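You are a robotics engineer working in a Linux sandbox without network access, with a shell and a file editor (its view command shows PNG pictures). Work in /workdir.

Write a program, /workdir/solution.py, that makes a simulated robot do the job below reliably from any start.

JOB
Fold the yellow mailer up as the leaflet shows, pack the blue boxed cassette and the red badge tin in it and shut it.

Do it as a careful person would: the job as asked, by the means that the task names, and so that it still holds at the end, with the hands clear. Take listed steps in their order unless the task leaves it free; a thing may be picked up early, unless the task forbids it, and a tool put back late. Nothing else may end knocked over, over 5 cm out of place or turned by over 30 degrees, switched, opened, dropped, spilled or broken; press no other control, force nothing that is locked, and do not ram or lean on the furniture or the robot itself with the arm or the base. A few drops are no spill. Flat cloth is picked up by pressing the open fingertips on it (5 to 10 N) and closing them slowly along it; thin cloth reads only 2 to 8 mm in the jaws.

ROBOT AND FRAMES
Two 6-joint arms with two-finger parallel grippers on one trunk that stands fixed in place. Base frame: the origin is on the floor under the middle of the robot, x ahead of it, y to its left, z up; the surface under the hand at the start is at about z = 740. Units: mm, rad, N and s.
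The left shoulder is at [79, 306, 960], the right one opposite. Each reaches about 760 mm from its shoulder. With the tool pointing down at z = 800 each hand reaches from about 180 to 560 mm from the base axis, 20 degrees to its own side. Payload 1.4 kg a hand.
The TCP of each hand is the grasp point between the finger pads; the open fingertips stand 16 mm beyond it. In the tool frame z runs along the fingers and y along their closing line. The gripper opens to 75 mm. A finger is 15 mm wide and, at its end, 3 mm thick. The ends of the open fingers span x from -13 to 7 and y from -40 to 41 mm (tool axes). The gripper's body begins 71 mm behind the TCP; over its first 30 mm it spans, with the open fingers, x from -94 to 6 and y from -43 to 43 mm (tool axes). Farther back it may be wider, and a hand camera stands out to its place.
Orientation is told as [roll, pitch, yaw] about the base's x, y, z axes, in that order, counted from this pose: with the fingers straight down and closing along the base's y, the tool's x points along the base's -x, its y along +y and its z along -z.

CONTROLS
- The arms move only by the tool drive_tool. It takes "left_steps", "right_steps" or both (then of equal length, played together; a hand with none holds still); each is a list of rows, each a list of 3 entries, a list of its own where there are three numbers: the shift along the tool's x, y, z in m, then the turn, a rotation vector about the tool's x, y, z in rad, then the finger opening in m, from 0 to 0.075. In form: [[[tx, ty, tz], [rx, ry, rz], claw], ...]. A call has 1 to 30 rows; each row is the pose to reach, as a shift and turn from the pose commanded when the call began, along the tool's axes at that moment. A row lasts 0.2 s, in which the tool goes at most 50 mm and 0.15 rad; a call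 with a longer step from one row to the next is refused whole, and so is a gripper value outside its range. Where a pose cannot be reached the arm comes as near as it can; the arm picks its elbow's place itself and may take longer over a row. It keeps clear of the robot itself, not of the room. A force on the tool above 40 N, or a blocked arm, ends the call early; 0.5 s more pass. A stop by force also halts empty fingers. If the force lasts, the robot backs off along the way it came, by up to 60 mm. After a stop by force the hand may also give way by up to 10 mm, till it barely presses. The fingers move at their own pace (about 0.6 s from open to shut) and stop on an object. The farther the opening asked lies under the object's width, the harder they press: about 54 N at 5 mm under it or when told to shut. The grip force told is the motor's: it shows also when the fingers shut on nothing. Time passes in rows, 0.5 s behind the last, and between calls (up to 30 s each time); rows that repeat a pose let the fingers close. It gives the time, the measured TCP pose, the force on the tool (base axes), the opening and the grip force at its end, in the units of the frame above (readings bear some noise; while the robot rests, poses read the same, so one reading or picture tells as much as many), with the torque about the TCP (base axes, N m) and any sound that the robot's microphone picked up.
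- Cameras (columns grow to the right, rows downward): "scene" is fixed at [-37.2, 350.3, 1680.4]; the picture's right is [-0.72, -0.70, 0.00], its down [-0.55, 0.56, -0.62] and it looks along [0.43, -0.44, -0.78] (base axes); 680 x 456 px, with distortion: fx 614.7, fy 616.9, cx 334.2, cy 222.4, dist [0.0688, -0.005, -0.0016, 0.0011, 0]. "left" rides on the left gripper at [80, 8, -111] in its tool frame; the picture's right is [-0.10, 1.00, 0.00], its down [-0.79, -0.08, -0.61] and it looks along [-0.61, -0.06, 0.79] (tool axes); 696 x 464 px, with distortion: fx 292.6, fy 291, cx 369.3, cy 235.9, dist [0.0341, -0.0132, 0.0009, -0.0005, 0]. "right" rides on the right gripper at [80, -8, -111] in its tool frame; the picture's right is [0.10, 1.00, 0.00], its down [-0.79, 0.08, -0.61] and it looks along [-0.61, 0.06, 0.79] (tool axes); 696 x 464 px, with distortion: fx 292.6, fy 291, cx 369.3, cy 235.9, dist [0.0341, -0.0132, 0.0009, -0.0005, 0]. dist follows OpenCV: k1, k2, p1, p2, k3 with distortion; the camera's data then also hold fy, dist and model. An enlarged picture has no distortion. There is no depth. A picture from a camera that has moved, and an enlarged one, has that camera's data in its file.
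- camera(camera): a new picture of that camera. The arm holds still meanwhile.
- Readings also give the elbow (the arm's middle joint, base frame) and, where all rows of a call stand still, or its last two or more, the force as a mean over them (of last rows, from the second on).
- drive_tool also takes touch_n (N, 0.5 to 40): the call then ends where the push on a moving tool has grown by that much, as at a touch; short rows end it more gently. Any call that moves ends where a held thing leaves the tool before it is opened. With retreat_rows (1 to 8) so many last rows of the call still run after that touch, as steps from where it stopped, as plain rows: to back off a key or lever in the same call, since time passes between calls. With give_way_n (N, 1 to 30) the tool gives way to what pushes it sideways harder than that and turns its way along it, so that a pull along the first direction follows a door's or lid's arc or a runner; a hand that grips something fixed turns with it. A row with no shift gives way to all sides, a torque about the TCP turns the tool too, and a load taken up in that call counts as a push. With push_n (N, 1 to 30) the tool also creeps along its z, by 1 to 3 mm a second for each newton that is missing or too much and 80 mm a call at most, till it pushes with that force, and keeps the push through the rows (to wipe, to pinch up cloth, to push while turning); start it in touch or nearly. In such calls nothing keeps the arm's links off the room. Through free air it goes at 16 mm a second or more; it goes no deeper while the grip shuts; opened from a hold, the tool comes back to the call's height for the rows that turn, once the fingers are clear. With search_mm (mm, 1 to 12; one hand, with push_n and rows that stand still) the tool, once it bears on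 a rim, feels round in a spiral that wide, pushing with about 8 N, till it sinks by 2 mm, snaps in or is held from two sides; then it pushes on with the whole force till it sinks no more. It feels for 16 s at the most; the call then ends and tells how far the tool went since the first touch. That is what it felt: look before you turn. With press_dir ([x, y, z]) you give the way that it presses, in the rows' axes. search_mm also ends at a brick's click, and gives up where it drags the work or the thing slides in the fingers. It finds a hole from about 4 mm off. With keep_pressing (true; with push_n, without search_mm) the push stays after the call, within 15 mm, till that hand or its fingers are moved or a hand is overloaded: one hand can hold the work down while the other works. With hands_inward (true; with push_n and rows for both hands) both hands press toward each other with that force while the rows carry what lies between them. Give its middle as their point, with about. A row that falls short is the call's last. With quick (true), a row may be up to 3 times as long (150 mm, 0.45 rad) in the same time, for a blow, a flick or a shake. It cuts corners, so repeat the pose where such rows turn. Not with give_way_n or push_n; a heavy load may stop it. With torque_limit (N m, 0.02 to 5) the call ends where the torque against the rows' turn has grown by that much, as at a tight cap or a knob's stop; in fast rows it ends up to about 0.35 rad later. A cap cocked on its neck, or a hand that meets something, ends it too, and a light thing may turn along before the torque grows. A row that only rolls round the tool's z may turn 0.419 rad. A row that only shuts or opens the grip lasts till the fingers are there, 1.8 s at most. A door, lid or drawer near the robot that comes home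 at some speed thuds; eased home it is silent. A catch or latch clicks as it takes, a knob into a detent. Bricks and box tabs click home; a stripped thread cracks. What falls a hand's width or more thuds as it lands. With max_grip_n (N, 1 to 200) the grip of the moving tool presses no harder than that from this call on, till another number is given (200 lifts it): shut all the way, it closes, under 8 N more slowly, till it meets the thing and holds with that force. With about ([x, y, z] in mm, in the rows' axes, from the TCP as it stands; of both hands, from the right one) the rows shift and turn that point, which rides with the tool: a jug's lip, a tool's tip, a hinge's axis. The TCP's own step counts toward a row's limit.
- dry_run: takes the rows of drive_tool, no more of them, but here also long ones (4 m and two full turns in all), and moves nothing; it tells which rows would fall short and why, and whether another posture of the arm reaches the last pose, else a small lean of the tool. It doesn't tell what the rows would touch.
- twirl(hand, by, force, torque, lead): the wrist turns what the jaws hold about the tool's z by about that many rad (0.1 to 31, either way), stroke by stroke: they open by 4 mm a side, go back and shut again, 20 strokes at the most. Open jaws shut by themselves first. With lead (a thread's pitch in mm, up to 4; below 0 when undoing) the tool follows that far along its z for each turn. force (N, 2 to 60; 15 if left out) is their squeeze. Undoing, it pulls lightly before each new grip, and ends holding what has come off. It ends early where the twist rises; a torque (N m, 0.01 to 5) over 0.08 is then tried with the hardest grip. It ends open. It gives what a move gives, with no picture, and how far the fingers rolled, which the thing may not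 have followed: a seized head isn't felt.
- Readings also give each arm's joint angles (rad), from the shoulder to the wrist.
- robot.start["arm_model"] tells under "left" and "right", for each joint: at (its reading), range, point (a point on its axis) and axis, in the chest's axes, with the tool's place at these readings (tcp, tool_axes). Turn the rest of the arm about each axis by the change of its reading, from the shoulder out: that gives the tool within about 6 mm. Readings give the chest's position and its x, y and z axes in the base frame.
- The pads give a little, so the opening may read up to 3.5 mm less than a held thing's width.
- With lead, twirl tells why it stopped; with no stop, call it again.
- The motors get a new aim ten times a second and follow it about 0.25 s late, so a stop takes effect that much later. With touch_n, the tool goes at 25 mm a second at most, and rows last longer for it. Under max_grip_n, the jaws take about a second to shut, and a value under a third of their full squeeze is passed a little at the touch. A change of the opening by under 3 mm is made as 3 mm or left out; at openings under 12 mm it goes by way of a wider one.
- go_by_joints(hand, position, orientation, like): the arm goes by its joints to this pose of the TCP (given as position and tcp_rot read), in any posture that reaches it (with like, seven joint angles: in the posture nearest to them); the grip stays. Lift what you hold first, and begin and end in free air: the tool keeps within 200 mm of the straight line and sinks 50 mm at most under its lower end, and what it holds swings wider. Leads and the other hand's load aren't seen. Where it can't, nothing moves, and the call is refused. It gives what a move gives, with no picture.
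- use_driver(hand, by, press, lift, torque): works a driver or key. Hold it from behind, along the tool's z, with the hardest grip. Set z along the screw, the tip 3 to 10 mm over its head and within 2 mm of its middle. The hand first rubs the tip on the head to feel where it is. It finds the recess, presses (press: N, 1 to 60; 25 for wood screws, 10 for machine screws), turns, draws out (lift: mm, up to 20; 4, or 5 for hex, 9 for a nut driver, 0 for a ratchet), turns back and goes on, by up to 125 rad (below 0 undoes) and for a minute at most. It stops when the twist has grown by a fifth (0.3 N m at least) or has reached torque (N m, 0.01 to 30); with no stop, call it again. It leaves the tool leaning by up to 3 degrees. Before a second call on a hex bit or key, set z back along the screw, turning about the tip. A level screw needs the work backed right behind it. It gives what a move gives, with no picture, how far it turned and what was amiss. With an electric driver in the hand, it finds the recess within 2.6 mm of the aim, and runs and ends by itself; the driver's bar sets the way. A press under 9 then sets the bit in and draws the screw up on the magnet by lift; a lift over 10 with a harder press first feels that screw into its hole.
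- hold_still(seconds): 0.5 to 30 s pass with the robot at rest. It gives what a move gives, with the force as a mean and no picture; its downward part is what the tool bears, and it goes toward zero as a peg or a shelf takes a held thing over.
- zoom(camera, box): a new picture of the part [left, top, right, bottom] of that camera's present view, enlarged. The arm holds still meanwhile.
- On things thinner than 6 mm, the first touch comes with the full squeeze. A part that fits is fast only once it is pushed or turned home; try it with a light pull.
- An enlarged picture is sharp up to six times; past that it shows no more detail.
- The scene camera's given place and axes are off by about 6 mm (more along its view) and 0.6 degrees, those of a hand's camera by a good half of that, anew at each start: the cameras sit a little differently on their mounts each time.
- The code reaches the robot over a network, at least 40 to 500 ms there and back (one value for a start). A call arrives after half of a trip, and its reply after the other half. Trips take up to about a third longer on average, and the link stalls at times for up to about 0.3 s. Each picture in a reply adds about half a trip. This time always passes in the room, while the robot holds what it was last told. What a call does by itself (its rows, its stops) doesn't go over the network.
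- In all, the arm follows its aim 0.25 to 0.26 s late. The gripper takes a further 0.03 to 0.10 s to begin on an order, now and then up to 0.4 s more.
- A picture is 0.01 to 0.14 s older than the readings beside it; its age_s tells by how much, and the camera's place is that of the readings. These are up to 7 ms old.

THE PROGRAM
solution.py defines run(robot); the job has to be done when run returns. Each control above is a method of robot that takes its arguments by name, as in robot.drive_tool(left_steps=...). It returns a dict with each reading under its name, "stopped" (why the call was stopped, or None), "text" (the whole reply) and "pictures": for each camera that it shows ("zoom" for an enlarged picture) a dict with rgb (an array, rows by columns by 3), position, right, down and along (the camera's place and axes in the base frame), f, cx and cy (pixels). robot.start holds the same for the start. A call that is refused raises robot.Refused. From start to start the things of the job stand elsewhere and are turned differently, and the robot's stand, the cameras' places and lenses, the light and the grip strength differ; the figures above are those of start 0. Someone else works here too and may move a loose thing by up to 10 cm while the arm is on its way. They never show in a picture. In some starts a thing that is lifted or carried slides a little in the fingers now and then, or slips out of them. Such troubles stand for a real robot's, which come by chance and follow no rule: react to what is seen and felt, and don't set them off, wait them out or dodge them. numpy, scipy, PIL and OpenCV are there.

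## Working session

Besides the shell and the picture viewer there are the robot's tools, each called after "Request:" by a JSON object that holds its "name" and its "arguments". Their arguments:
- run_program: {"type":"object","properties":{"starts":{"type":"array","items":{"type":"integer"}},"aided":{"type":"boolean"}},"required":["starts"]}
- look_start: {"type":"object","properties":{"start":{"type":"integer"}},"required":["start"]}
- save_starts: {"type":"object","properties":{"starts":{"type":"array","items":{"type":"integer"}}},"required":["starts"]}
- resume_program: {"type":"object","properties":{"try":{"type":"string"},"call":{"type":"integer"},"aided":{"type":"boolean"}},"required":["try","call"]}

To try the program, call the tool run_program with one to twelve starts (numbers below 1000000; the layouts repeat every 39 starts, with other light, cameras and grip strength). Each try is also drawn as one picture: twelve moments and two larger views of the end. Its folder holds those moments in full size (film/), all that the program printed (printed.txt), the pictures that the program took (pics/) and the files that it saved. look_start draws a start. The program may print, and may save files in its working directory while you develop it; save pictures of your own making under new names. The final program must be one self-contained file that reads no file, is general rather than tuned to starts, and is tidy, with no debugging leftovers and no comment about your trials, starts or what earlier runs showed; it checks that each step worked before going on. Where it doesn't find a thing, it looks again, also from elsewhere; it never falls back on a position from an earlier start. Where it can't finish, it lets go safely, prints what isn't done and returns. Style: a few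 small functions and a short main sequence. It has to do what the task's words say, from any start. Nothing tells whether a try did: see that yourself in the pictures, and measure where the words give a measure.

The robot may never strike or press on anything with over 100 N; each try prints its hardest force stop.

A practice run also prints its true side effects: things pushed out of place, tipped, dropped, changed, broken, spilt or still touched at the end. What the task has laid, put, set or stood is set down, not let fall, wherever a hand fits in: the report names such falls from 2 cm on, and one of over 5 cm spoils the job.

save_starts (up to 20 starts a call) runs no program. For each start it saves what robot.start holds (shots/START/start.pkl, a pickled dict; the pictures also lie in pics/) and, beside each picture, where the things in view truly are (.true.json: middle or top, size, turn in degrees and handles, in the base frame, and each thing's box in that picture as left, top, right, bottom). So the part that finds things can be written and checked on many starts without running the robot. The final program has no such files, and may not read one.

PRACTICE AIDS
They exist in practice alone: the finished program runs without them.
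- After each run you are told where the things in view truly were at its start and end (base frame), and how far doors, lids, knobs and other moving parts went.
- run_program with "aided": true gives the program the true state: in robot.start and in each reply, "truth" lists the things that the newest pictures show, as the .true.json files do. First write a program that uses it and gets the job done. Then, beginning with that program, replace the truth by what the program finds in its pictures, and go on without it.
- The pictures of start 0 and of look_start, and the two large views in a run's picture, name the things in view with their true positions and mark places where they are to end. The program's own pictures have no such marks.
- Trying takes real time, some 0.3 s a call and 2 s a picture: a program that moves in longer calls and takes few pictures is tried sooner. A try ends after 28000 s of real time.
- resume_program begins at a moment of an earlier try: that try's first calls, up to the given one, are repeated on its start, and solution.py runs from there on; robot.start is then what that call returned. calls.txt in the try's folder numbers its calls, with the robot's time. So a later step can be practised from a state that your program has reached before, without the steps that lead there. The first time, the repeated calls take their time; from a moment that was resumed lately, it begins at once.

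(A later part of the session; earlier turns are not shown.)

```bash
cd /workdir && ls dev bak && mkdir -p bak/dev_071 && cp dev/*.py bak/dev_071/ && cat dev/e_pack.py
```

```text
bak:
d_fold_059.py
dbg_old.py
dev_055
dev_061
dev_062
dev_063
dev_064
dev_069

dev:
a_geom.py
b_vision.py
base0.py
c_rig.py
d_fold.py
dbg.py
e_pack.py
f_main.py
flat.py
head.py
kin.py
mock.py
off.py
rect.py
x1.py
x2.py
x3.py
x4.py
x5.py
x6.py
x7.py
x8.py
x_common.py
x_track.py


# ---------------------------------------------------------------- tin and cassette

PICKER = {'cassette': 'left', 'tin': 'right'}
FLOOR = TABLE + 2 * HALF_CARD


def aside(rig, hand):
    """A pose that leaves all the room in front of the robot to the other arm."""
    return pose_at(shift(330, 0, TABLE), hand, (0, 370, 170), lean=10, pitch=10), 75


def seek(rig, name):
    """Finds the tin or the cassette from close above it, if need be after looking from elsewhere."""
    hand = PICKER[name]
    rig.swing(**{OTHER[hand]: aside(rig, OTHER[hand])})
    lookouts = [(x, SIDE[hand] * y) for y in (300, 470, 170) for x in (340, 470)]
    last = rig.places.get(name)
    for _ in range(12):
        x, y = lookouts.pop(0) if last is None else last[:2, 3]
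        rig.swing(**{hand: (raised(hand, pose_at(shift(max(x - 25, 300), y, TABLE), hand, (0, 0, 0)), 135), 75)})
        overlap, posture, last = find_thing(rig.world, rig.view(hand), name)
        trace('seek', name, round(overlap, 2), posture, None if last is None else (last[:2, 3], rotvec(last)[2:]), truly(name))
        if overlap > 0.7 and np.linalg.norm(last[:2, 3] - (x, y)) < 40:
            rig.places[name] = last
            return posture, last
        if overlap < 0.3:
            last = None
            if not lookouts:
                break
    raise Failed(f'the {name} is not to be seen')


def tin_grip(place, yaw=50):
    return pose_at(place, 'right', (0, 0, 5), yaw=yaw)


def grasp_path(name, posture, place):
    """The poses by which the open fingers come round a thing, and its width between them.

    They only just span a flat cassette: the front one pushes it a little while the other comes down behind it.
    """
    if name == 'tin':
        return [tin_grip(place)], 49
    if posture == 'upright':
        return [pose_at(place, 'left', (0, 0, 54), yaw=90)], 16
    bearing = np.degrees(np.arctan2(place[1, 3] - 300, place[0, 3] - 60))
    place = place @ turn(Z, 180 * (rotvec(place)[2] < bearing - 20))
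    return [pose_at(place, 'left', (ahead, 0, 7), lean=-tilt, yaw=90, finger=-37.5)
            for ahead, tilt in ((-48, 22), (-36, 22), (-33, 10), (-31, 0))], 69


def take(rig, name):
    """Shuts the fingers from above on the tin or the cassette. Tells how it lay."""
    hand = PICKER[name]
    for _ in range(3):
        posture, place = seek(rig, name)
        path, width = grasp_path(name, posture, place)
        come_down(rig, hand, shift(z=22) @ path[0], 75, 55)
        lag = rig.aim(hand) @ inv(shift(z=30) @ path[0])
        overlap, _, there = find_thing(rig.world, rig.view(hand), name)
        trace('closer', name, round(overlap, 2), None if there is None else (there[:2, 3], rotvec(there)[2:]), truly(name))
        if overlap > 0.3 and apart(there, place)[0] < 12:
            break
        let_up(rig, hand, height=55)
    rig.move(speed=12, rest=1, **{hand: lag @ path[0]})
    rig.settle(hand, path[0])
    lag = rig.aim(hand) @ inv(path[0])
    rig.move(speed=4, **{hand: [lag @ pose for pose in path]})
    rig.move(rest=8, max_grip_n=25, **{hand: (rig.aim(hand), 0)})
    watch(rig, 'grasped', hand)
    if abs(rig.gaps[hand] - width) > 4:
        raise Failed(f'the fingers missed the {name}')
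    rig.carrying = name
    return posture


def bring(rig, hand, goal):
    """Carries what a hand holds to a pose over the box, coming from the side to keep clear of the lid."""
    grip = rig.aim(hand)
    rig.move(speed=18, **{hand: [shift(z=30) @ grip, raised(hand, grip, 60), shift(y=195 * SIDE[hand]) @ goal, goal]})
    rig.settle(hand, goal)


def drag_thing(rig, hand, place, by):
    """Slides a thing with the closed fingertips pressed on it. Gives the height at which they then bear on it."""
    come_down(rig, hand, pose_at(shift(*place[:2, 3], TABLE), hand, (0, 0, 78), lean=15, pitch=20), 0, 20)
    rig.press(hand, 5, rest=50)
    watch(rig, 'stood', hand)
    goal = rig.tip(hand) + by - 3 * unit(by)
    for _ in range(3):
        rig.press(hand, 5, shift(*(goal - rig.tip(hand))[:2]) @ rig.aim(hand), speed=4, rest=3)
    watch(rig, 'stood', hand)
    height = rig.tip(hand)[2]
    let_up(rig, hand, height=80)
    return height


def park_tin(rig, beyond):
    """Moves the tin to the right where it takes up room that the folding needs."""
    if seek(rig, 'tin')[1][1, 3] < beyond + 15:
        return
    take(rig, 'tin')
    x, y = rig.places['tin'][:2, 3]
    start, move = rig.aim('right'), shift(min(470 - x, 0), beyond - y)
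    rig.move(speed=15, rest=1, right=[shift(z=10) @ start, shift(z=10) @ move @ start, move @ start])
    rig.carrying, rig.places['tin'] = None, move @ rig.places['tin']
    rig.move(rest=3, right=(move @ start, 75))
    rig.move(right=raised('right', move @ start, 80))
    if seek(rig, 'tin')[1][1, 3] > beyond + 20:
        raise Failed('the tin slipped from the fingers')


def lay_cassette_down(rig):
    """Stands the cassette on its edge at the back wall and lets it down flat along the front finger."""
    hand, spot = 'left', rig.spot() @ shift(y=-2)

    def standing(ahead, height, tilt):
        return spot @ shift(ahead, 0, height) @ turn(Y, -tilt) @ pose_at(np.eye(4), hand, (0, 0, 46), yaw=90)

    def letting(ahead, height, tilt, opening):
        return pose_at(spot, hand, (ahead, 0, height), lean=-tilt, yaw=90, finger=-opening / 2), opening
    bring(rig, hand, standing(5, 78, 12))
    rig.move(speed=10, rest=1, left=[standing(22, 40, 20), standing(34, 14, 25), standing(42, 10, 25)])
    rig.press(hand, 4, rest=6)
    watch(rig, 'stood', hand)
    rig.rebase(hand)
    rig.carrying = None
    rig.move(speed=4, rest=1, left=[letting(13, 42, 25, 20), letting(-2, 33, 18, 40), letting(-18, 26, 10, 48),
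                                    letting(-33, 24, 2, 50)])
    rig.move(left=[letting(-26, 70, 5, 50), letting(-36, 110, 12, 50)])


def set_down(rig, hand, goal, opening):
    """Lowers what a hand holds flat into the box till it touches, and lets go."""
    bring(rig, hand, shift(z=TABLE + 85 - carry(goal, (0, 0, TIP))[2]) @ goal)
    rig.move(speed=10, rest=1, **{hand: shift(z=8) @ goal})
    rig.press(hand, 4, rest=6)
    watch(rig, 'stood', hand)
    rig.carrying = None
    rig.move(rest=4, **{hand: (rig.aim(hand), opening)})
    let_up(rig, hand, height=80)


def put_cassette(rig):
    """Takes the cassette out of its stand, or off the table if it has fallen, and puts it into the box."""
    posture, place = seek(rig, 'cassette')
    across, along, _ = carry(inv(rig.places['stand']), place[:3, 3])
    if posture == 'flat' and abs(across) < 88 and abs(along) < 120:
        by = (np.copysign(100, across) - across) * rig.places['stand'][:3, 0]
        drag_thing(rig, 'left', place, by)
        rig.places['cassette'] = shift(*by) @ place
    posture, rig.places['cassette'] = take(rig, 'cassette'), None
    if posture == 'upright':
        lay_cassette_down(rig)
    else:
        set_down(rig, 'left', pose_at(rig.spot(), 'left', (0, 0, 10), yaw=90), 75)


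def put_tin(rig):
    _, rig.places['tin'] = take(rig, 'tin'), None
    set_down(rig, 'right', tin_grip(rig.spot() @ shift(z=HALF_CARD + 17), 90), 62)


def look_in(rig, name, bed):
    """Looks into the box for a thing. If it is there, gives its frame and whether it seems to lie flat on its bed."""
    hand = PICKER[name]
    rig.swing(**{hand: (pose_at(rig.spot(), hand, (-22, 10, 125), lean=-12, yaw=90), 75)})
    overlap, posture, place = find_thing(rig.world, rig.view(hand), name, bed)
    trace('packed?', name, round(overlap, 2), posture, None if place is None else (place[:2, 3], rotvec(place)[2:]), truly(name))
    rig.move(**{hand: shift(y=110 * SIDE[hand]) @ rig.aim(hand)})
    stand_back(rig, hand)
    survey(rig, hand)
    if overlap > 0.3 and all(abs(carry(inv(rig.spot()), place[:3, 3]))[:2] < (56, 85)):
        return place, overlap > 0.78 and posture == 'flat'
    return None


def pack(rig, name, put, bed, middle, play):
    """Puts a thing into the box, and sees that it lies flat within so much play of a middle, clear of the lid's flaps."""
    if rig.places[name] is not None or not look_in(rig, name, bed):
        put(rig)
    for _ in range(3):
        found = look_in(rig, name, bed)
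        if not found:
            raise Failed(f'the {name} is not in the box')
        place, flat = found
        lie = inv(rig.spot()) @ place
        if flat and all(abs(lie[:2, 3] - middle) < play) and abs(rotvec(lie)[2]) < 12:
            return
        goal = middle if flat else (np.copysign(12, -lie[0, 3]), 0)
        height = drag_thing(rig, PICKER[name], place, rig.spot()[:3, :2] @ (goal - lie[:2, 3]))
    if height > bed + 25:
        raise Failed(f'the {name} does not lie flat in the box')


# ---------------------------------------------------------------- the lid

# The angles of lid and tuck flap; the left hand's tilt, yaw and opening; its front fingertip's distance from the crease.
CLOSING = [(-90, 92, 34, 128, 36, 38), (-10, 102, 26, 112, 55, 38), (-7, 118, 9, 95, 57, 35), (-4, 122, 4, 90, 40, 35),
           (22, 106, 0, 90, 45, 41), (45, 112, 12, 90, 45, 38.5), (68, 119, 18, 90, 45, 31)]


def lid_spot(rig):
    """Like spot, but on the lid's crease with z along the lid."""
    return rig.world.panels()['lid'] @ shift(y=114.8) @ turn(X, -90) @ turn(Z, 90)


def wing_pose(spot, hand, out, forward, opening, turned=0):
    """The pose with the front fingertip so far out from a wing's crease and in front of the lid."""
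    swung = turn(Z, SIDE[hand] * turned, (0, 72 * SIDE[hand], 0))
    yaw = np.interp(out, (-20, 14, 85), (90, 82, 72))
    return pose_at(spot @ swung, hand, (-forward, 72 + out, 52), yaw=yaw, pitch=65, finger=-opening / 2), opening


def twist_wing(rig, hand):
    """Gives a wing its first bend between both fingers, so that the loose lid is not pushed away."""
    spot, name = lid_spot(rig), ('wing', MAILER_SIDE[hand])
    rig.swing(**{hand: wing_pose(spot, hand, 85, 25, 50)})
    rig.move(speed=15, rest=1, **{hand: wing_pose(spot, hand, 14, 25, 50)})
    rig.move(rest=4, **{hand: wing_pose(spot, hand, 14, 3, 6)})
    rig.move(speed=8, rest=15, **{hand: [wing_pose(spot, hand, 14, 3, 6, a) for a in np.linspace(12, 92, 7)]})
    watch(rig, 'twisted', hand)
    rig.move(speed=12, **{hand: [wing_pose(spot, hand, 18, 12, 30, 75), wing_pose(spot, hand, 25, 20, 45, 45),
                                 wing_pose(spot, hand, 85, 20, 45, 35)]})
    rig.world.expect(name, 45, 10)
    rig.world.doubt(2 + NAMES.index('lid'), 4)
    stand_back(rig, hand)
    survey(rig, *HANDS, moved=(3, 3, 1))
    rig.world.expect(name, min(rig.world.angle(name), 55), 3)


def squeeze_wing(rig, hand, gap):
    """Pushes a wing round with the front finger and squeezes it against the lid, which the other finger backs."""
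    spot, name = lid_spot(rig), ('wing', MAILER_SIDE[hand])

    def holding(radius, angle):
        out, forward = behind(radius, angle)
        return wing_pose(spot, hand, out, forward, max(forward, 0) + 16)
    first = rig.world.angle(name) - 25
    rig.swing(**{hand: holding(85, min(first, 25))})
    rig.move(speed=15, **{hand: holding(42, first)})
    rig.settle(hand, holding(42, first)[0])
    rig.move(speed=8, rest=1, **{hand: [holding(np.interp(a, (30, 90), (42, 36)), a) for a in np.linspace(first, 135, 8)[1:]]})
    rig.settle(hand, holding(36, 135)[0], gain=1)
    lag = rig.aim(hand) @ inv(holding(36, 135)[0])
    rig.move(speed=5, rest=6, max_grip_n=30, **{hand: (lag @ wing_pose(spot, hand, -33, gap - 1.5, gap)[0], gap)})
    rig.wait(10)
    watch(rig, 'squeezed', hand)
    rig.move(speed=10, **{hand: [holding(36, a) for a in (135, 110, 85)] + [wing_pose(spot, hand, 90, 36, 56)]})
    rig.world.expect(name, 95, 8)
    rig.world.doubt(2 + NAMES.index('lid'), 8)
    stand_back(rig, hand)
    survey(rig, *HANDS, moved=(4, 4, 2))


def check_wings(rig):
    """Looks anew at the wings with both hands, and gives the smaller of their angles."""
    wings = [('wing', side) for side in (1, -1)]
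    for name in wings:
        rig.world.expect(name, rig.world.angle(name), 6)
    stand_back(rig, *HANDS)
    survey(rig, *HANDS, moved=(3, 3, 1))
    return min(map(rig.world.angle, wings))


def fold_wing(rig, hand, least=88):
    name = ('wing', MAILER_SIDE[hand])
    if rig.world.angle(name) > least:
        return
    carry_box(rig, rig.places['lid'], 30)
    hold_wall(rig, OTHER[hand], -34, 36)
    for _ in range(3):
        if rig.world.angle(name) < 25:
            twist_wing(rig, hand)
    set_crease(rig, name, lambda angle: squeeze_wing(rig, hand, 3 + 33 * np.sin(np.radians(angle))), 156, 88, 95)
    release_wall(rig, OTHER[hand])


def back_up(rig, hand):
    """Sets the closed fingertips behind the back wall, under the open lid."""
    def tip(ahead, out, height, tilt=22):
        place = rig.spot() @ shift(ahead, SIDE[hand] * out, height) @ turn(Y, tilt) @ turn(X, -58 * SIDE[hand])
        return pose_at(place, hand, (0, 0, 0), yaw=35)
    rig.swing(**{hand: (tip(60, 160, 100, 0), 0)})
    rig.move(**{hand: [tip(75, 120, 35, 12), tip(75, 70, 24), tip(75, 33, 24)]})
    rig.settle(hand, tip(75, 33, 24))
    rig.move(speed=8, rest=2, **{hand: shift(x=-20) @ rig.aim(hand)})


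def on_lid(lid, along, off=0):
    """A point by the lid, seen from the side: ahead of the box's middle, and up."""
    return (54, 60.8) + polar(along, 90 + lid) + polar(off, lid)


def cupping(spot, point, tilt, yaw, opening, finger=-0.5):
    """The left hand's pose with its front fingertip at a point, tilted toward the robot."""
    place = spot @ shift(point[0], -18, point[1]) @ turn(Y, -tilt) @ turn(X, -14)
    return pose_at(place, 'left', (0, 0, 0), yaw=yaw, finger=finger * opening), opening


def guiding(spot, lid, tuck, tilt, yaw, opening, along):
    """The pose that holds lid and tuck flap at these angles.

    At first the front finger's slope bears on the flap's rim; later its tip is on the flap and the other on the lid.
    """
    slope, crease = lid + tuck, on_lid(lid, 104.7)
    if slope < 100:
        point = crease + polar(55.7, 90 + slope) - polar(11, 90 + max(slope, 72)) + polar(1.4, slope) + polar(6, tilt)
        point[1] -= np.interp(slope, (20, 60), (8, 0))
    else:
        point = crease + polar(1.4, slope) + polar(along, 90 + slope)
    return cupping(spot, point, tilt, yaw, opening)


def tuck_in(rig):
    """Folds the tuck flap and brings lid and flap down between the left fingers, while the right ones back the box."""
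    back_up(rig, 'right')
    survey(rig, 'left', moved=(5, 5, 3))
    backing = shift(*rig.tip('right') - carry(rig.aim('right'), (1.5, 0, TIP)) - X) @ rig.aim('right')
    spot, lid = rig.spot(), rig.world.angle('lid') + rig.world.angle('back') - 90
    corners = np.array([(lid, min(rig.world.angle('tuck'), 45), *CLOSING[0][2:]), *CLOSING])
    corners[:, 0] = np.maximum(corners[:, 0], lid)
    path = np.concatenate([np.linspace(a, b, n + 1)[1:] for a, b, n in zip(corners, corners[1:], (5, 3, 3, 2, 4, 4, 4))])
    first = guiding(spot, *corners[0])[0]
    rig.swing(left=(shift(-20, 15, 43) @ first, 36))
    rig.move(rest=1, left=[shift(z=23) @ first, shift(z=5) @ first])
    rig.settle('left', shift(z=5) @ first)
    rig.world.expect('lid', 15, 15)
    rig.world.expect('tuck', 62, 10)
    leads = {hand: np.zeros(3) for hand in HANDS}
    for row in path:
        rise = np.interp(row[0], (-22, -5), (0, 1))
        rig.track(leads, left=guiding(spot, *row), right=(shift(0, 16 * rise, 28 * rise) @ backing, 0))
        if row[0] > 40 and leads['left'][0] + leads['left'][2] < -20:
            raise Failed('the lid does not come down')
    watch(rig, 'cupped', 'left')


def lower_lid(rig):
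    tuck_in(rig)
    spot = rig.spot()
    rig.move(speed=6, rest=1, left=[cupping(spot, on_lid(a, 62, 0), tilt, 90, 70, 0.5) for a, tilt in ((78, 6), (87, 0))])
    watch(rig, 'low', 'left')
    rig.press('left', 12, rest=25)
    watch(rig, 'shut', 'left')
    let_up(rig, 'left', height=60)
    backing = rig.aim('right')
    rig.move(right=[shift(20, -40, 0) @ backing, shift(10, -120, 30) @ turn(Y, -15, rig.tip('right')) @ backing])
    rig.world.expect('lid', 88, 6)
    rig.world.expect('tuck', 88, 6)
    stand_back(rig, *HANDS)
    survey(rig, *HANDS)


def shut_lid(rig):
    """Lowers the lid and presses it home; the height of the fingertips tells whether it is right down."""
    check_wings(rig)
    if rig.world.angle('lid') < -10:
        for hand in HANDS:
            fold_wing(rig, hand, 83)
    if rig.world.angle('lid') < 15:
        turn_box(rig, rig.places['lid'])
    if rig.world.angle('lid') < 60:
        lower_lid(rig)
    if rig.world.angle('lid') < 60:
        raise Failed('the lid springs open')
    come_down(rig, 'left', pose_at(rig.spot(), 'left', (-28, 0, 78), lean=10), 0, 50)
    rig.press('left', 18, rest=50)
    watch(rig, 'home', 'left')
    height = rig.tip('left')[2] - TABLE
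    let_up(rig, 'left', height=70)
    rig.world.expect('lid', 90 - 0.7 * (height - 62), 6)
    rig.wait(5)
    if check_wings(rig) < 45:
        raise Failed('a wing is outside')
    if height > 69 or rig.world.angle('lid') < 79:
        raise Failed('the lid does not stay right down')
```

```bash
cd /workdir && cat dev/f_main.py && cat build.sh && diff bak/dev_069/e_pack.py dev/e_pack.py | tail -80
```

```text
# ---------------------------------------------------------------- the job

def find_mailer(rig):
    """Looks for the mailer with both hands, if need be from other places and all over the table."""
    rig.world.doubt(np.arange(3), (8, 8, 4))
    for out, height in ((180, 160), (260, 230), (130, 200)):
        stand_back(rig, *HANDS, out=out, height=height)
        views = [rig.view(hand) for hand in HANDS]
        if rig.world.locate(views):
            return
        rig.world.search(views + [rig.view('scene')], 200, 180)
        if rig.world.locate(views):
            return
    raise Failed('the mailer is not to be seen')


def look_round(rig):
    """Finds the things, and learns the arms' errors by looking at the blank from several poses."""
    world, views = rig.world, [rig.view(camera, rig.robot.start) for camera in ('scene', *HANDS)]
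    world.x[0] = 400
    world.search(views, 200, 180)
    if not world.locate(views):
        find_mailer(rig)
    for name in PICKER:
        overlap, _, place = max((find_thing(world, view, name) for view in views), key=lambda match: match[0])
        rig.places[name] = place if overlap > 0.3 else None
    for lean, yaw, out, height in ((0, 10, 130, 125), (25, 70, 140, 100), (-5, 0, 125, 90)):
        rig.swing(**{h: pose_at(shift(*world.box()[:3, 3]), h, (-20, out, height), lean=lean) @ turn(Z, SIDE[h] * yaw)
                     for h in HANDS})
        views = [rig.view(hand) for hand in HANDS]
        for view in views:
            world.fit_fingertips(view)
        if not world.locate(views):
            find_mailer(rig)
        trace('calibrated', world.x[19:31], world.x[31:43])


def make_room(rig):
    """Chooses where to work: on the table, within reach and clear of the cassette's stand."""
    stand, tin = (seek(rig, name)[1][:2, 3] for name in PICKER)
    rig.places['stand'] = rig.places['cassette']
    ahead = max(375, min(rig.world.x[0], tin[0]) - 25)
    middle, last = min(-110, stand[1] - 375), min(-55, stand[1] - 405)
    for name, (x, y, yaw) in {'strips': (ahead - 45, middle, -90), 'walls': (ahead, middle + 45, 180),
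                              'sides': (min(ahead, 395), min(-55, last + 55), -90), 'left side': (min(ahead, 395), last, -90),
                              'packing': (385, min(0, stand[1] - 235), -90), 'lid': (385, 0, -90)}.items():
        rig.places[name] = shift(x, y, TABLE + HALF_CARD) @ turn(Z, yaw)
    park_tin(rig, min(middle - 300, last - 280))
    find_mailer(rig)


def let_go(rig):
    """Sets down what is carried, opens the fingers and draws both hands back."""
    rig.command = dict(rig.joints)
    carried, rig.carrying = rig.carrying, None
    if carried and rig.gaps[PICKER[carried]] > 10:
        hand = PICKER[carried]
        rig.move(speed=5, touch_n=6, **{hand: shift(z=TABLE - rig.tip(hand)[2]) @ rig.aim(hand)})
    for hand in sorted(HANDS, key=lambda hand: hand == rig.holder):
        rig.move(rest=3, **{hand: (rig.aim(hand), min(rig.gaps[hand] + 22, 75) if rig.gaps[hand] > 1 else 0)})
        if rig.tip(hand)[2] < TABLE + 130:
            rig.move(speed=15, **{hand: between(raised(hand, rig.aim(hand), 100), rig.aim(hand) @ shift(z=-100), 0.5)})
        rig.rebase(hand)


STEPS = [
    ('finding the things', look_round),
    ('making room', make_room),
    ('lifting the side strips', lambda rig: lift_flaps(rig, rig.places['strips'], {('inner', 1): 0, ('inner', -1): 0})),
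    ('lifting the ends', lambda rig: lift_flaps(rig, rig.places['walls'], {'front': -35, 'tuck': -10})),
    ('raising the back wall', lambda rig: raise_wall(rig, 'back', 'right')),
    ('raising the front wall', lambda rig: raise_wall(rig, 'front', 'left')),
    ('turning the mailer', lambda rig: turn_box(rig, rig.places['sides'])),
    ('turning in the left ears', lambda rig: fold_ears(rig, 'left')),
    ('turning in the right ears', lambda rig: fold_ears(rig, 'right')),
    ('rolling the right wall', roll_right),
    ('rolling the left wall', roll_left),
    ('moving the box', lambda rig: carry_box(rig, rig.places['packing'])),
    ('packing the cassette', lambda rig: pack(rig, 'cassette', put_cassette, FLOOR, (18, -2), (28, 7))),
    ('packing the tin', lambda rig: pack(rig, 'tin', put_tin, FLOOR + 17, (8, 0), (22, 32))),
    ('moving the box to the middle', lambda rig: carry_box(rig, rig.places['lid'])),
    ('bending the left wing', lambda rig: fold_wing(rig, 'left')),
    ('bending the right wing', lambda rig: fold_wing(rig, 'right')),
    ('shutting the lid', shut_lid)]


def attempt(rig, step):
    """Does a step, a few times over if it fails. Gives what went wrong last, or None."""
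    problem = None
    for _ in range(5):
        try:
            if problem:
                let_go(rig)
                find_mailer(rig)
            return step(rig)
        except (Failed, rig.robot.Refused) as error:
            problem = str(error)
            trace('PROBLEM', problem, where())
    return problem


def run(robot):
    rig = Rig(robot)
    for k, (name, step) in enumerate(STEPS):
        trace('STEP', name)
        problem = attempt(rig, step)
        if problem:
            attempt(rig, let_go)
            print(f'Stopped: {problem}. Not done:', ', '.join(name for name, _ in STEPS[k:]))
            return
#!/bin/bash
# build.sh ['python lines']  -> development build;  build.sh final -> final build
cd /workdir
if [ "$1" = final ]; then
  cat dev/head.py dev/a_geom.py dev/b_vision.py dev/c_rig.py dev/d_fold.py dev/e_pack.py dev/f_main.py | grep -v -E '^\s*(watch\(|trace\(|self\.shares)' > solution.py
else
  (cat dev/a_geom.py dev/b_vision.py dev/c_rig.py dev/d_fold.py dev/e_pack.py dev/f_main.py dev/dbg.py; echo; echo "$1") > solution.py
fi
python3 -c "import ast;ast.parse(open('solution.py').read())"; python3 -m pyflakes solution.py 2>/dev/null | head
>     bring(rig, hand, shift(z=TABLE + 85 - carry(goal, (0, 0, TIP))[2]) @ goal)
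>     rig.move(speed=10, rest=1, **{hand: shift(z=8) @ goal})
128c142
<     rig.move(rest=4, right=(rig.aim(hand), 62))
---
>     rig.move(rest=4, **{hand: (rig.aim(hand), opening)})
130,131c144,195
<     if not is_packed(rig, 'tin', FLOOR + 17):
<         raise Failed('the tin is not in the box')
---
> 
> 
> def put_cassette(rig):
>     """Takes the cassette out of its stand, or off the table if it has fallen, and puts it into the box."""
>     posture, place = seek(rig, 'cassette')
>     across, along, _ = carry(inv(rig.places['stand']), place[:3, 3])
>     if posture == 'flat' and abs(across) < 88 and abs(along) < 120:
>         by = (np.copysign(100, across) - across) * rig.places['stand'][:3, 0]
>         drag_thing(rig, 'left', place, by)
>         rig.places['cassette'] = shift(*by) @ place
>     posture, rig.places['cassette'] = take(rig, 'cassette'), None
>     if posture == 'upright':
>         lay_cassette_down(rig)
>     else:
>         set_down(rig, 'left', pose_at(rig.spot(), 'left', (0, 0, 10), yaw=90), 75)
> 
> 
> def put_tin(rig):
>     _, rig.places['tin'] = take(rig, 'tin'), None
>     set_down(rig, 'right', tin_grip(rig.spot() @ shift(z=HALF_CARD + 17), 90), 62)
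> 
> 
> def look_in(rig, name, bed):
>     """Looks into the box for a thing. If it is there, gives its frame and whether it seems to lie flat on its bed."""
>     hand = PICKER[name]
>     rig.swing(**{hand: (pose_at(rig.spot(), hand, (-22, 10, 125), lean=-12, yaw=90), 75)})
>     overlap, posture, place = find_thing(rig.world, rig.view(hand), name, bed)
>     trace('packed?', name, round(overlap, 2), posture, None if place is None else (place[:2, 3], rotvec(place)[2:]), truly(name))
>     rig.move(**{hand: shift(y=110 * SIDE[hand]) @ rig.aim(hand)})
>     stand_back(rig, hand)
>     survey(rig, hand)
>     if overlap > 0.3 and all(abs(carry(inv(rig.spot()), place[:3, 3]))[:2] < (56, 85)):
>         return place, overlap > 0.78 and posture == 'flat'
>     return None
> 
> 
> def pack(rig, name, put, bed, middle, play):
>     """Puts a thing into the box, and sees that it lies flat within so much play of a middle, clear of the lid's flaps."""
>     if rig.places[name] is not None or not look_in(rig, name, bed):
>         put(rig)
>     for _ in range(3):
>         found = look_in(rig, name, bed)
>         if not found:
>             raise Failed(f'the {name} is not in the box')
>         place, flat = found
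>         lie = inv(rig.spot()) @ place
>         if flat and all(abs(lie[:2, 3] - middle) < play) and abs(rotvec(lie)[2]) < 12:
>             return
>         goal = middle if flat else (np.copysign(12, -lie[0, 3]), 0)
>         height = drag_thing(rig, PICKER[name], place, rig.spot()[:3, :2] @ (goal - lie[:2, 3]))
>     if height > bed + 25:
>         raise Failed(f'the {name} does not lie flat in the box')
246a311
>         point[1] -= np.interp(slope, (20, 60), (8, 0))
262,264c327,329
<     rig.swing(left=(shift(-20, 15, 35) @ first, 36))
<     rig.move(left=shift(z=15) @ first)
<     rig.settle('left', shift(z=15) @ first)
---
>     rig.swing(left=(shift(-20, 15, 43) @ first, 36))
>     rig.move(rest=1, left=[shift(z=23) @ first, shift(z=5) @ first])
>     rig.settle('left', shift(z=5) @ first)
300c365
<     if rig.world.angle('lid') < 72:
---
>     if rig.world.angle('lid') < 60:
302c367
<     if rig.world.angle('lid') < 72:
---
>     if rig.world.angle('lid') < 60:
```

```bash
cd /workdir && cat dev/c_rig.py && cat dev/x_track.py && cat /tmp/sh.py
```

```text
# ---------------------------------------------------------------- moving and looking

HANDS = ('left', 'right')
SIDE = {'left': 1, 'right': -1}
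OTHER = {'left': 'right', 'right': 'left'}


def pose_at(spot, hand, point, lean=0, pitch=0, yaw=0, finger=0):
    """The tool pose with the fingertips at a point (ahead, to the hand's own side, up) from spot.

    The hand leans to its own side, pitches toward its camera and yaws inward. With finger, the point
    is not between the tips but so far toward the outer one.
    """
    s = SIDE[hand]
    return (spot @ shift(point[0], s * point[1], point[2]) @ turn(Z, -s * yaw) @ turn(X, -s * lean)
            @ turn(Y, -pitch) @ frame(TOOL_DOWN) @ shift(-1.5, -s * finger, -TIP))


class Rig:
    """The robot, driven in true poses."""

    def __init__(self, robot):
        self.robot, self.world, self.clicks = robot, World(robot.start), 0
        self.note(robot.start)
        self.command = dict(self.joints)
        self.opening = {h: 75.0 for h in HANDS}
        self.carrying, self.holder, self.places = None, None, {}

    def note(self, reply):
        self.reply = reply
        self.clicks += str(reply.get('heard')).count('click')
        self.gaps = {h: reply[h + '_finger_gap'] for h in HANDS}
        self.joints = {h: chain.solve(read_pose(reply, h), np.degrees(reply[h + '_joint angles'])[JOINTS])[0]
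                       for h, chain in self.world.chains.items()}

    def pose(self, hand):
        return self.world.tool(hand, self.joints[hand])

    def tip(self, hand):
        return carry(self.pose(hand), (1.5, 0, TIP))

    def aim(self, hand):
        return self.world.tool(hand, self.command[hand])

    def readings_for(self, hand, pose, near):
        """The joint readings at which the tool truly has this pose."""
        offsets = self.world.x[self.world.OFFSETS[hand]]
        for first in (near, self.command[hand]):
            q, miss = self.world.chains[hand].solve(pose, first + offsets)
            if miss < 1:
                return q - offsets
        raise Failed(f'the {hand} hand cannot reach {np.round(pose[:3, 3])}')

    def play(self, tracks, **options):
        """Plays rows of (joint readings, opening) for one hand or both. Tells why it stopped, if it did."""
        chains, outcome = self.world.chains, None
        while len(next(iter(tracks.values()))):
            leap = np.array([apart(chains[h].pose(self.command[h]), chains[h].pose(t[0][0])) for h, t in tracks.items()])
            count, steps = int((leap / (45, 8)).max()), {}
            tracks = {h: [(q, t[0][1]) for q in np.linspace(self.command[h], t[0][0], count + 2)[1:-1]] + t
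                      for h, t in tracks.items()}
            for hand, track in tracks.items():
                moves = [inv(chains[hand].pose(self.command[hand])) @ chains[hand].pose(q) for q, _ in track[:30]]
                steps[hand + '_steps'] = [[(t[:3, 3] / 1000).tolist(), np.radians(rotvec(t)).tolist(), gap / 1000]
                                          for t, (_, gap) in zip(moves, track)]
                self.command[hand], self.opening[hand] = track[:30][-1]
            self.note(self.robot.drive_tool(**steps, **options))
            stopped, done = self.reply['stopped'], 30
            short = [h for h in tracks if f'{h} hand out of reach' in self.reply['text']]
            self.command.update({h: self.joints[h] for h in (tracks if stopped else short)})
            if stopped and 'held thing' in stopped and not self.carrying:
                done = 1 + np.argmin(sum(abs(np.array([q for q, _ in t[:30]]) - self.joints[h]).sum(1) for h, t in tracks.items()))
            elif stopped and not {'touch_n', 'push_n'} & set(options):
                raise Failed(stopped)
            elif stopped:
                return stopped
            tracks, outcome = {h: t[done:] for h, t in tracks.items()}, 'out of reach' if short else outcome
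        return outcome

    def move(self, speed=25, rest=0, left=None, right=None, **options):
        """Straight moves through waypoints, each a pose or (pose, opening); speed is in mm a row."""
        routes = {h: r if isinstance(r, list) else [r] for h, r in zip(HANDS, (left, right)) if r is not None}
        now = {h: (self.aim(h), self.opening[h]) for h in routes}
        tracks = {h: [] for h in routes}
        for k in range(max(map(len, routes.values()))):
            goals = {h: r[min(k, len(r) - 1)] for h, r in routes.items()}
            goals = {h: g if isinstance(g, tuple) else (g, now[h][1]) for h, g in goals.items()}
            spans = np.array([apart(now[h][0], goals[h][0]) for h in routes])
            count = int(np.ceil(max(spans[:, 0].max() / speed, spans[:, 1].max() / min(7, 0.6 * speed), 0.01)))
            for h, track in tracks.items():
                (a, gap_a), (b, gap_b) = now[h], goals[h]
                for part in np.arange(1, count + 1) / count:
                    q = self.readings_for(h, between(a, b, part), track[-1][0] if track else self.command[h])
                    track.append((q, gap_a + (gap_b - gap_a) * part))
            now = goals
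        return self.play({h: t + t[-1:] * rest for h, t in tracks.items()}, **options)

    def swing(self, left=None, right=None):
        """Goes through free air, joint by joint, to a pose or (pose, opening)."""
        goals = {h: g if isinstance(g, tuple) else (g, self.opening[h])
                 for h, g in zip(HANDS, (left, right)) if g is not None}
        ends = {h: self.readings_for(h, g[0], self.world.chains[h].zero) for h, g in goals.items()}
        count = 2
        for h, end in ends.items():
            poses = [self.world.chains[h].pose(q) for q in np.linspace(self.command[h], end, 11)]
            count = max(count, int(np.ceil(10 * (np.array([apart(*p) for p in zip(poses, poses[1:])]) / (42, 7.5)).max())))
        self.play({h: [(q, goals[h][1]) for q in np.linspace(self.command[h], end, count + 1)[1:]]
                   for h, end in ends.items()}, **({} if self.carrying else {'max_grip_n': 200}))
        for h in ends:
            distance, angle = apart(self.pose(h), self.aim(h))
            if distance > 12 or angle > 5:
                self.command[h] = self.joints[h]

    def settle(self, hand, pose, within=2, gain=0.5):
        """Creeps on till the tool is at the pose. In free air it overshoots; against a load the gain may be 1."""
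        for _ in range(3):
            error = pose[:3, 3] - self.pose(hand)[:3, 3]
            if np.linalg.norm(error) < within:
                break
            self.move(rest=1, **{hand: shift(*np.clip(gain * error, -12, 12)) @ self.aim(hand)})

    def track(self, leads, **goals):
        """Takes hands to (pose, opening) against a load; each leads by as much as it has trailed so far."""
        self.move(speed=8, rest=1, **{h: (shift(*leads[h]) @ pose, opening) for h, (pose, opening) in goals.items()})
        for h, (pose, _) in goals.items():
            leads[h] = np.clip(leads[h] + 0.8 * (pose[:3, 3] - self.pose(h)[:3, 3]), -22, 22)

    def press(self, hand, force, route=None, rest=7, **options):
        """Presses straight down, on the spot or along a route."""
        self.holder = hand if options.get('keep_pressing') else self.holder
        stopped = self.move(rest=rest, push_n=force, press_dir=(-self.aim(hand)[2, :3]).tolist(),
                            **{hand: self.aim(hand) if route is None else route}, **options)
        if stopped and route is not None and options.get('keep_pressing'):
            self.press(hand, force, **options)

    def wait(self, seconds):
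        for part in np.diff([*range(0, seconds, 30), seconds]):
            self.note(self.robot.hold_still(seconds=int(part)))

    def rebase(self, hand):
        """Pressing shifts the commanded pose by an unknown amount; this sets it anew, in free air."""
        pose = self.world.chains[hand].pose(self.joints[hand])
        self.command[hand] = self.joints[hand]
        angles = Rotation.from_matrix(pose[:3, :3] @ TOOL_DOWN).as_euler('xyz')
        self.note(self.robot.go_by_joints(hand=hand, position=pose[:3, 3].tolist(), orientation=angles.tolist()))

    def spot(self):
        """The mailer's frame, turned by quarter turns so that its x points away from the robot."""
        return self.world.box() @ turn(Z, -90 * np.round(self.world.x[2] / 90))

    def view(self, camera, reply=None):
        reply = reply or self.robot.camera(camera=camera)
        self.clicks += str(reply.get('heard')).count('click')
        return self.world.masked(View(camera, reply['pictures'][camera], self.joints, self.gaps))

    def look(self, *cameras):
        return self.world.locate([self.view(c) for c in cameras])
def peek(rig, tag):
    f = {}
    for cam in ('scene', 'left', 'right'):
        rig.robot.camera(camera=cam); f.update(rig.robot.fresh)
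    c = lambda n: np.round(f[n].get('centre', f[n].get('middle'))).astype(int).tolist() if n in f else '?'
    log(f'[{rig.robot.n}]', tag, 'L', carry(inv(rig.spot()), rig.tip('left')).round(), 'oL', c('left outer wall'), 'oR', c('right outer wall'), 'fr', c('front wall'), 'bk', c('back wall'),
        ' '.join(f'{short(n)}={f[TNAME[n]]["now"]:.0f}' for n in ('lid', 'tuck', ('wing', -1), ('wing', 1)) if TNAME[n] in f))
_tr = Rig.track
def _track(self, leads, **g):
    _tr(self, leads, **g); peek(self, '')
Rig.track = _track
exec(open('/workdir/dev/off.py').read())
run,a,b=sys.argv[1],int(sys.argv[2]),int(sys.argv[3])
import io,contextlib,re
o=io.StringIO()
with contextlib.redirect_stdout(o): show(run,range(a,b+1),(sys.argv[4] if len(sys.argv)>4 and sys.argv[4] in HANDS else None),'abs' not in sys.argv)
t=re.sub(r'\[ +','[',o.getvalue()); t=re.sub(r' +',' ',t); t=re.sub(r'(\d)\.([] ])',r'\1\2',t).replace('-0 ','0 ').replace('-0]','0]')
print('\n'.join(l[:130] for l in t.split('\n')))
```

```bash
cd /workdir && for s in 52 85 87 90 93 95; do echo "== $s"; grep -E "PROBLEM|FORCE|NOT FOUND|STEP shutting" runs/071_start$s/log.txt | cut -c1-260; done
```

```text
== 52
[622] STEP shutting the lid t=1165.6
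[671] PROBLEM the lid springs open shut_lid:1651 t=1234.4
[726] PROBLEM the lid springs open shut_lid:1651 t=1311.1
[813] PROBLEM the lid springs open shut_lid:1651 t=1454.7
[880] PROBLEM the lid springs open shut_lid:1651 t=1552.6
[956] PROBLEM the lid springs open shut_lid:1651 t=1674.8
== 85
[497] PROBLEM injected drop bring:1988 < lay_cassette_down:1407 < g:1993 < put_cassette:1439 < pack:1466 t=876.2
[648] STEP shutting the lid t=1179.1
[682] PROBLEM the lid does not come down tuck_in:1620 < lower_lid:1625 < shut_lid:1649 t=1224.8
[734] PROBLEM the lid does not come down tuck_in:1620 < lower_lid:1625 < shut_lid:1649 t=1306.7
[802] look lr NOT FOUND [0, 0, 3, 0] 2s box [382.   2. -91.] err [183. -59.   9.] TILT 112 lid 88 tuck 88
[802] PROBLEM the mailer does not look as it should survey:808 < lower_lid:1637 < shut_lid:1649 t=1410.7
[809] look lr NOT FOUND [0, 0, 1, 0] 2s box [382.   2. -91.] err [183. -59.   9.] TILT 112 lid 88 tuck 88
[810] look lr NOT FOUND [0, 0, 0, 0] 2s box [ 197. -118.   71.] err [  -2. -179.  171.] TILT 112 lid 88 tuck 88
[810] PROBLEM the right hand cannot reach [ 152. -385.  984.] readings_for:679 < swing:729 < stand_back:801 < find_mailer:1671 t=1418.5
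[817] look lr NOT FOUND [0, 0, 0, 0] 2s box [ 197. -118.   71.] err [  -2. -179.  171.] TILT 112 lid 88 tuck 88
[818] look lr NOT FOUND [0, 0, 0, 0] 1s box [ -23. -258.  229.] err [-222. -319.  -31.] TILT 112 lid 88 tuck 88
[818] PROBLEM the left hand cannot reach [-68.   9. 984.] readings_for:679 < swing:729 < stand_back:801 < find_mailer:1671 t=1432.6
[820] PROBLEM it found no way there; nothing moved _answer:53 < rebase:772 < let_go:1727 t=1440.4
[822] PROBLEM it found no way there; nothing moved _answer:53 < rebase:772 < let_go:1727 t=1441.9
[824] PROBLEM it found no way there; nothing moved _answer:53 < rebase:772 < let_go:1727 t=1443.5
[826] PROBLEM it found no way there; nothing moved _answer:53 < rebase:772 < let_go:1727 t=1445.1
[828] PROBLEM it found no way there; nothing moved _answer:53 < rebase:772 < let_go:1727 t=1446.6
== 87
   [166] row 6 (right hand): FORCE 40 N  | 
[453] PROBLEM injected drop bring:1988 < lay_cassette_down:1407 < g:1993 < put_cassette:1439 < pack:1466 t=841.8
[582] STEP shutting the lid t=1091.3
[616] PROBLEM the lid does not come down tuck_in:1620 < lower_lid:1625 < shut_lid:1649 t=1138.3
[641] PROBLEM the mailer slipped from the fingers turn_box:958 < shut_lid:1647 t=1177.9
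[664] PROBLEM the mailer slipped from the fingers turn_box:958 < shut_lid:1647 t=1208.2
[687] PROBLEM the mailer slipped from the fingers turn_box:958 < shut_lid:1647 t=1238.0
[710] PROBLEM the mailer slipped from the fingers turn_box:958 < shut_lid:1647 t=1268.0
== 90
[624] STEP shutting the lid t=1373.8
[658] PROBLEM the lid does not come down tuck_in:1620 < lower_lid:1625 < shut_lid:1649 t=1431.5
[711] PROBLEM the lid does not come down tuck_in:1620 < lower_lid:1625 < shut_lid:1649 t=1535.3
== 93
[235] PROBLEM the blank does not follow the fingers slide_blank:934 < lift_flaps:995 t=343.2
[863] STEP shutting the lid t=1591.0
== 95
[152] look r NOT FOUND [15, 20] 0s box [ 343. -120.  -85.] err [34. 17. -9.] innR 20/36!
[152] PROBLEM the mailer does not look as it should survey:808 < pinch_up:985 < lift_flaps:997 t=221.6
[579] PROBLEM injected drop bring:1988 < lay_cassette_down:1407 < g:1993 < put_cassette:1439 < pack:1466 t=1057.7
[647] PROBLEM the cassette does not lie flat in the box pack:1478 t=1195.5
[851] STEP shutting the lid t=1614.4
[886] PROBLEM the lid does not come down tuck_in:1620 < lower_lid:1625 < shut_lid:1649 t=1664.2
[940] PROBLEM the lid does not come down tuck_in:1620 < lower_lid:1625 < shut_lid:1649 t=1757.6
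[993] PROBLEM the lid does not come down tuck_in:1620 < lower_lid:1625 < shut_lid:1649 t=1846.1
[1044] PROBLEM the lid does not come down tuck_in:1620 < lower_lid:1625 < shut_lid:1649 t=1931.4
[1096] PROBLEM the lid does not come down tuck_in:1620 < lower_lid:1625 < shut_lid:1649 t=2018.7
```

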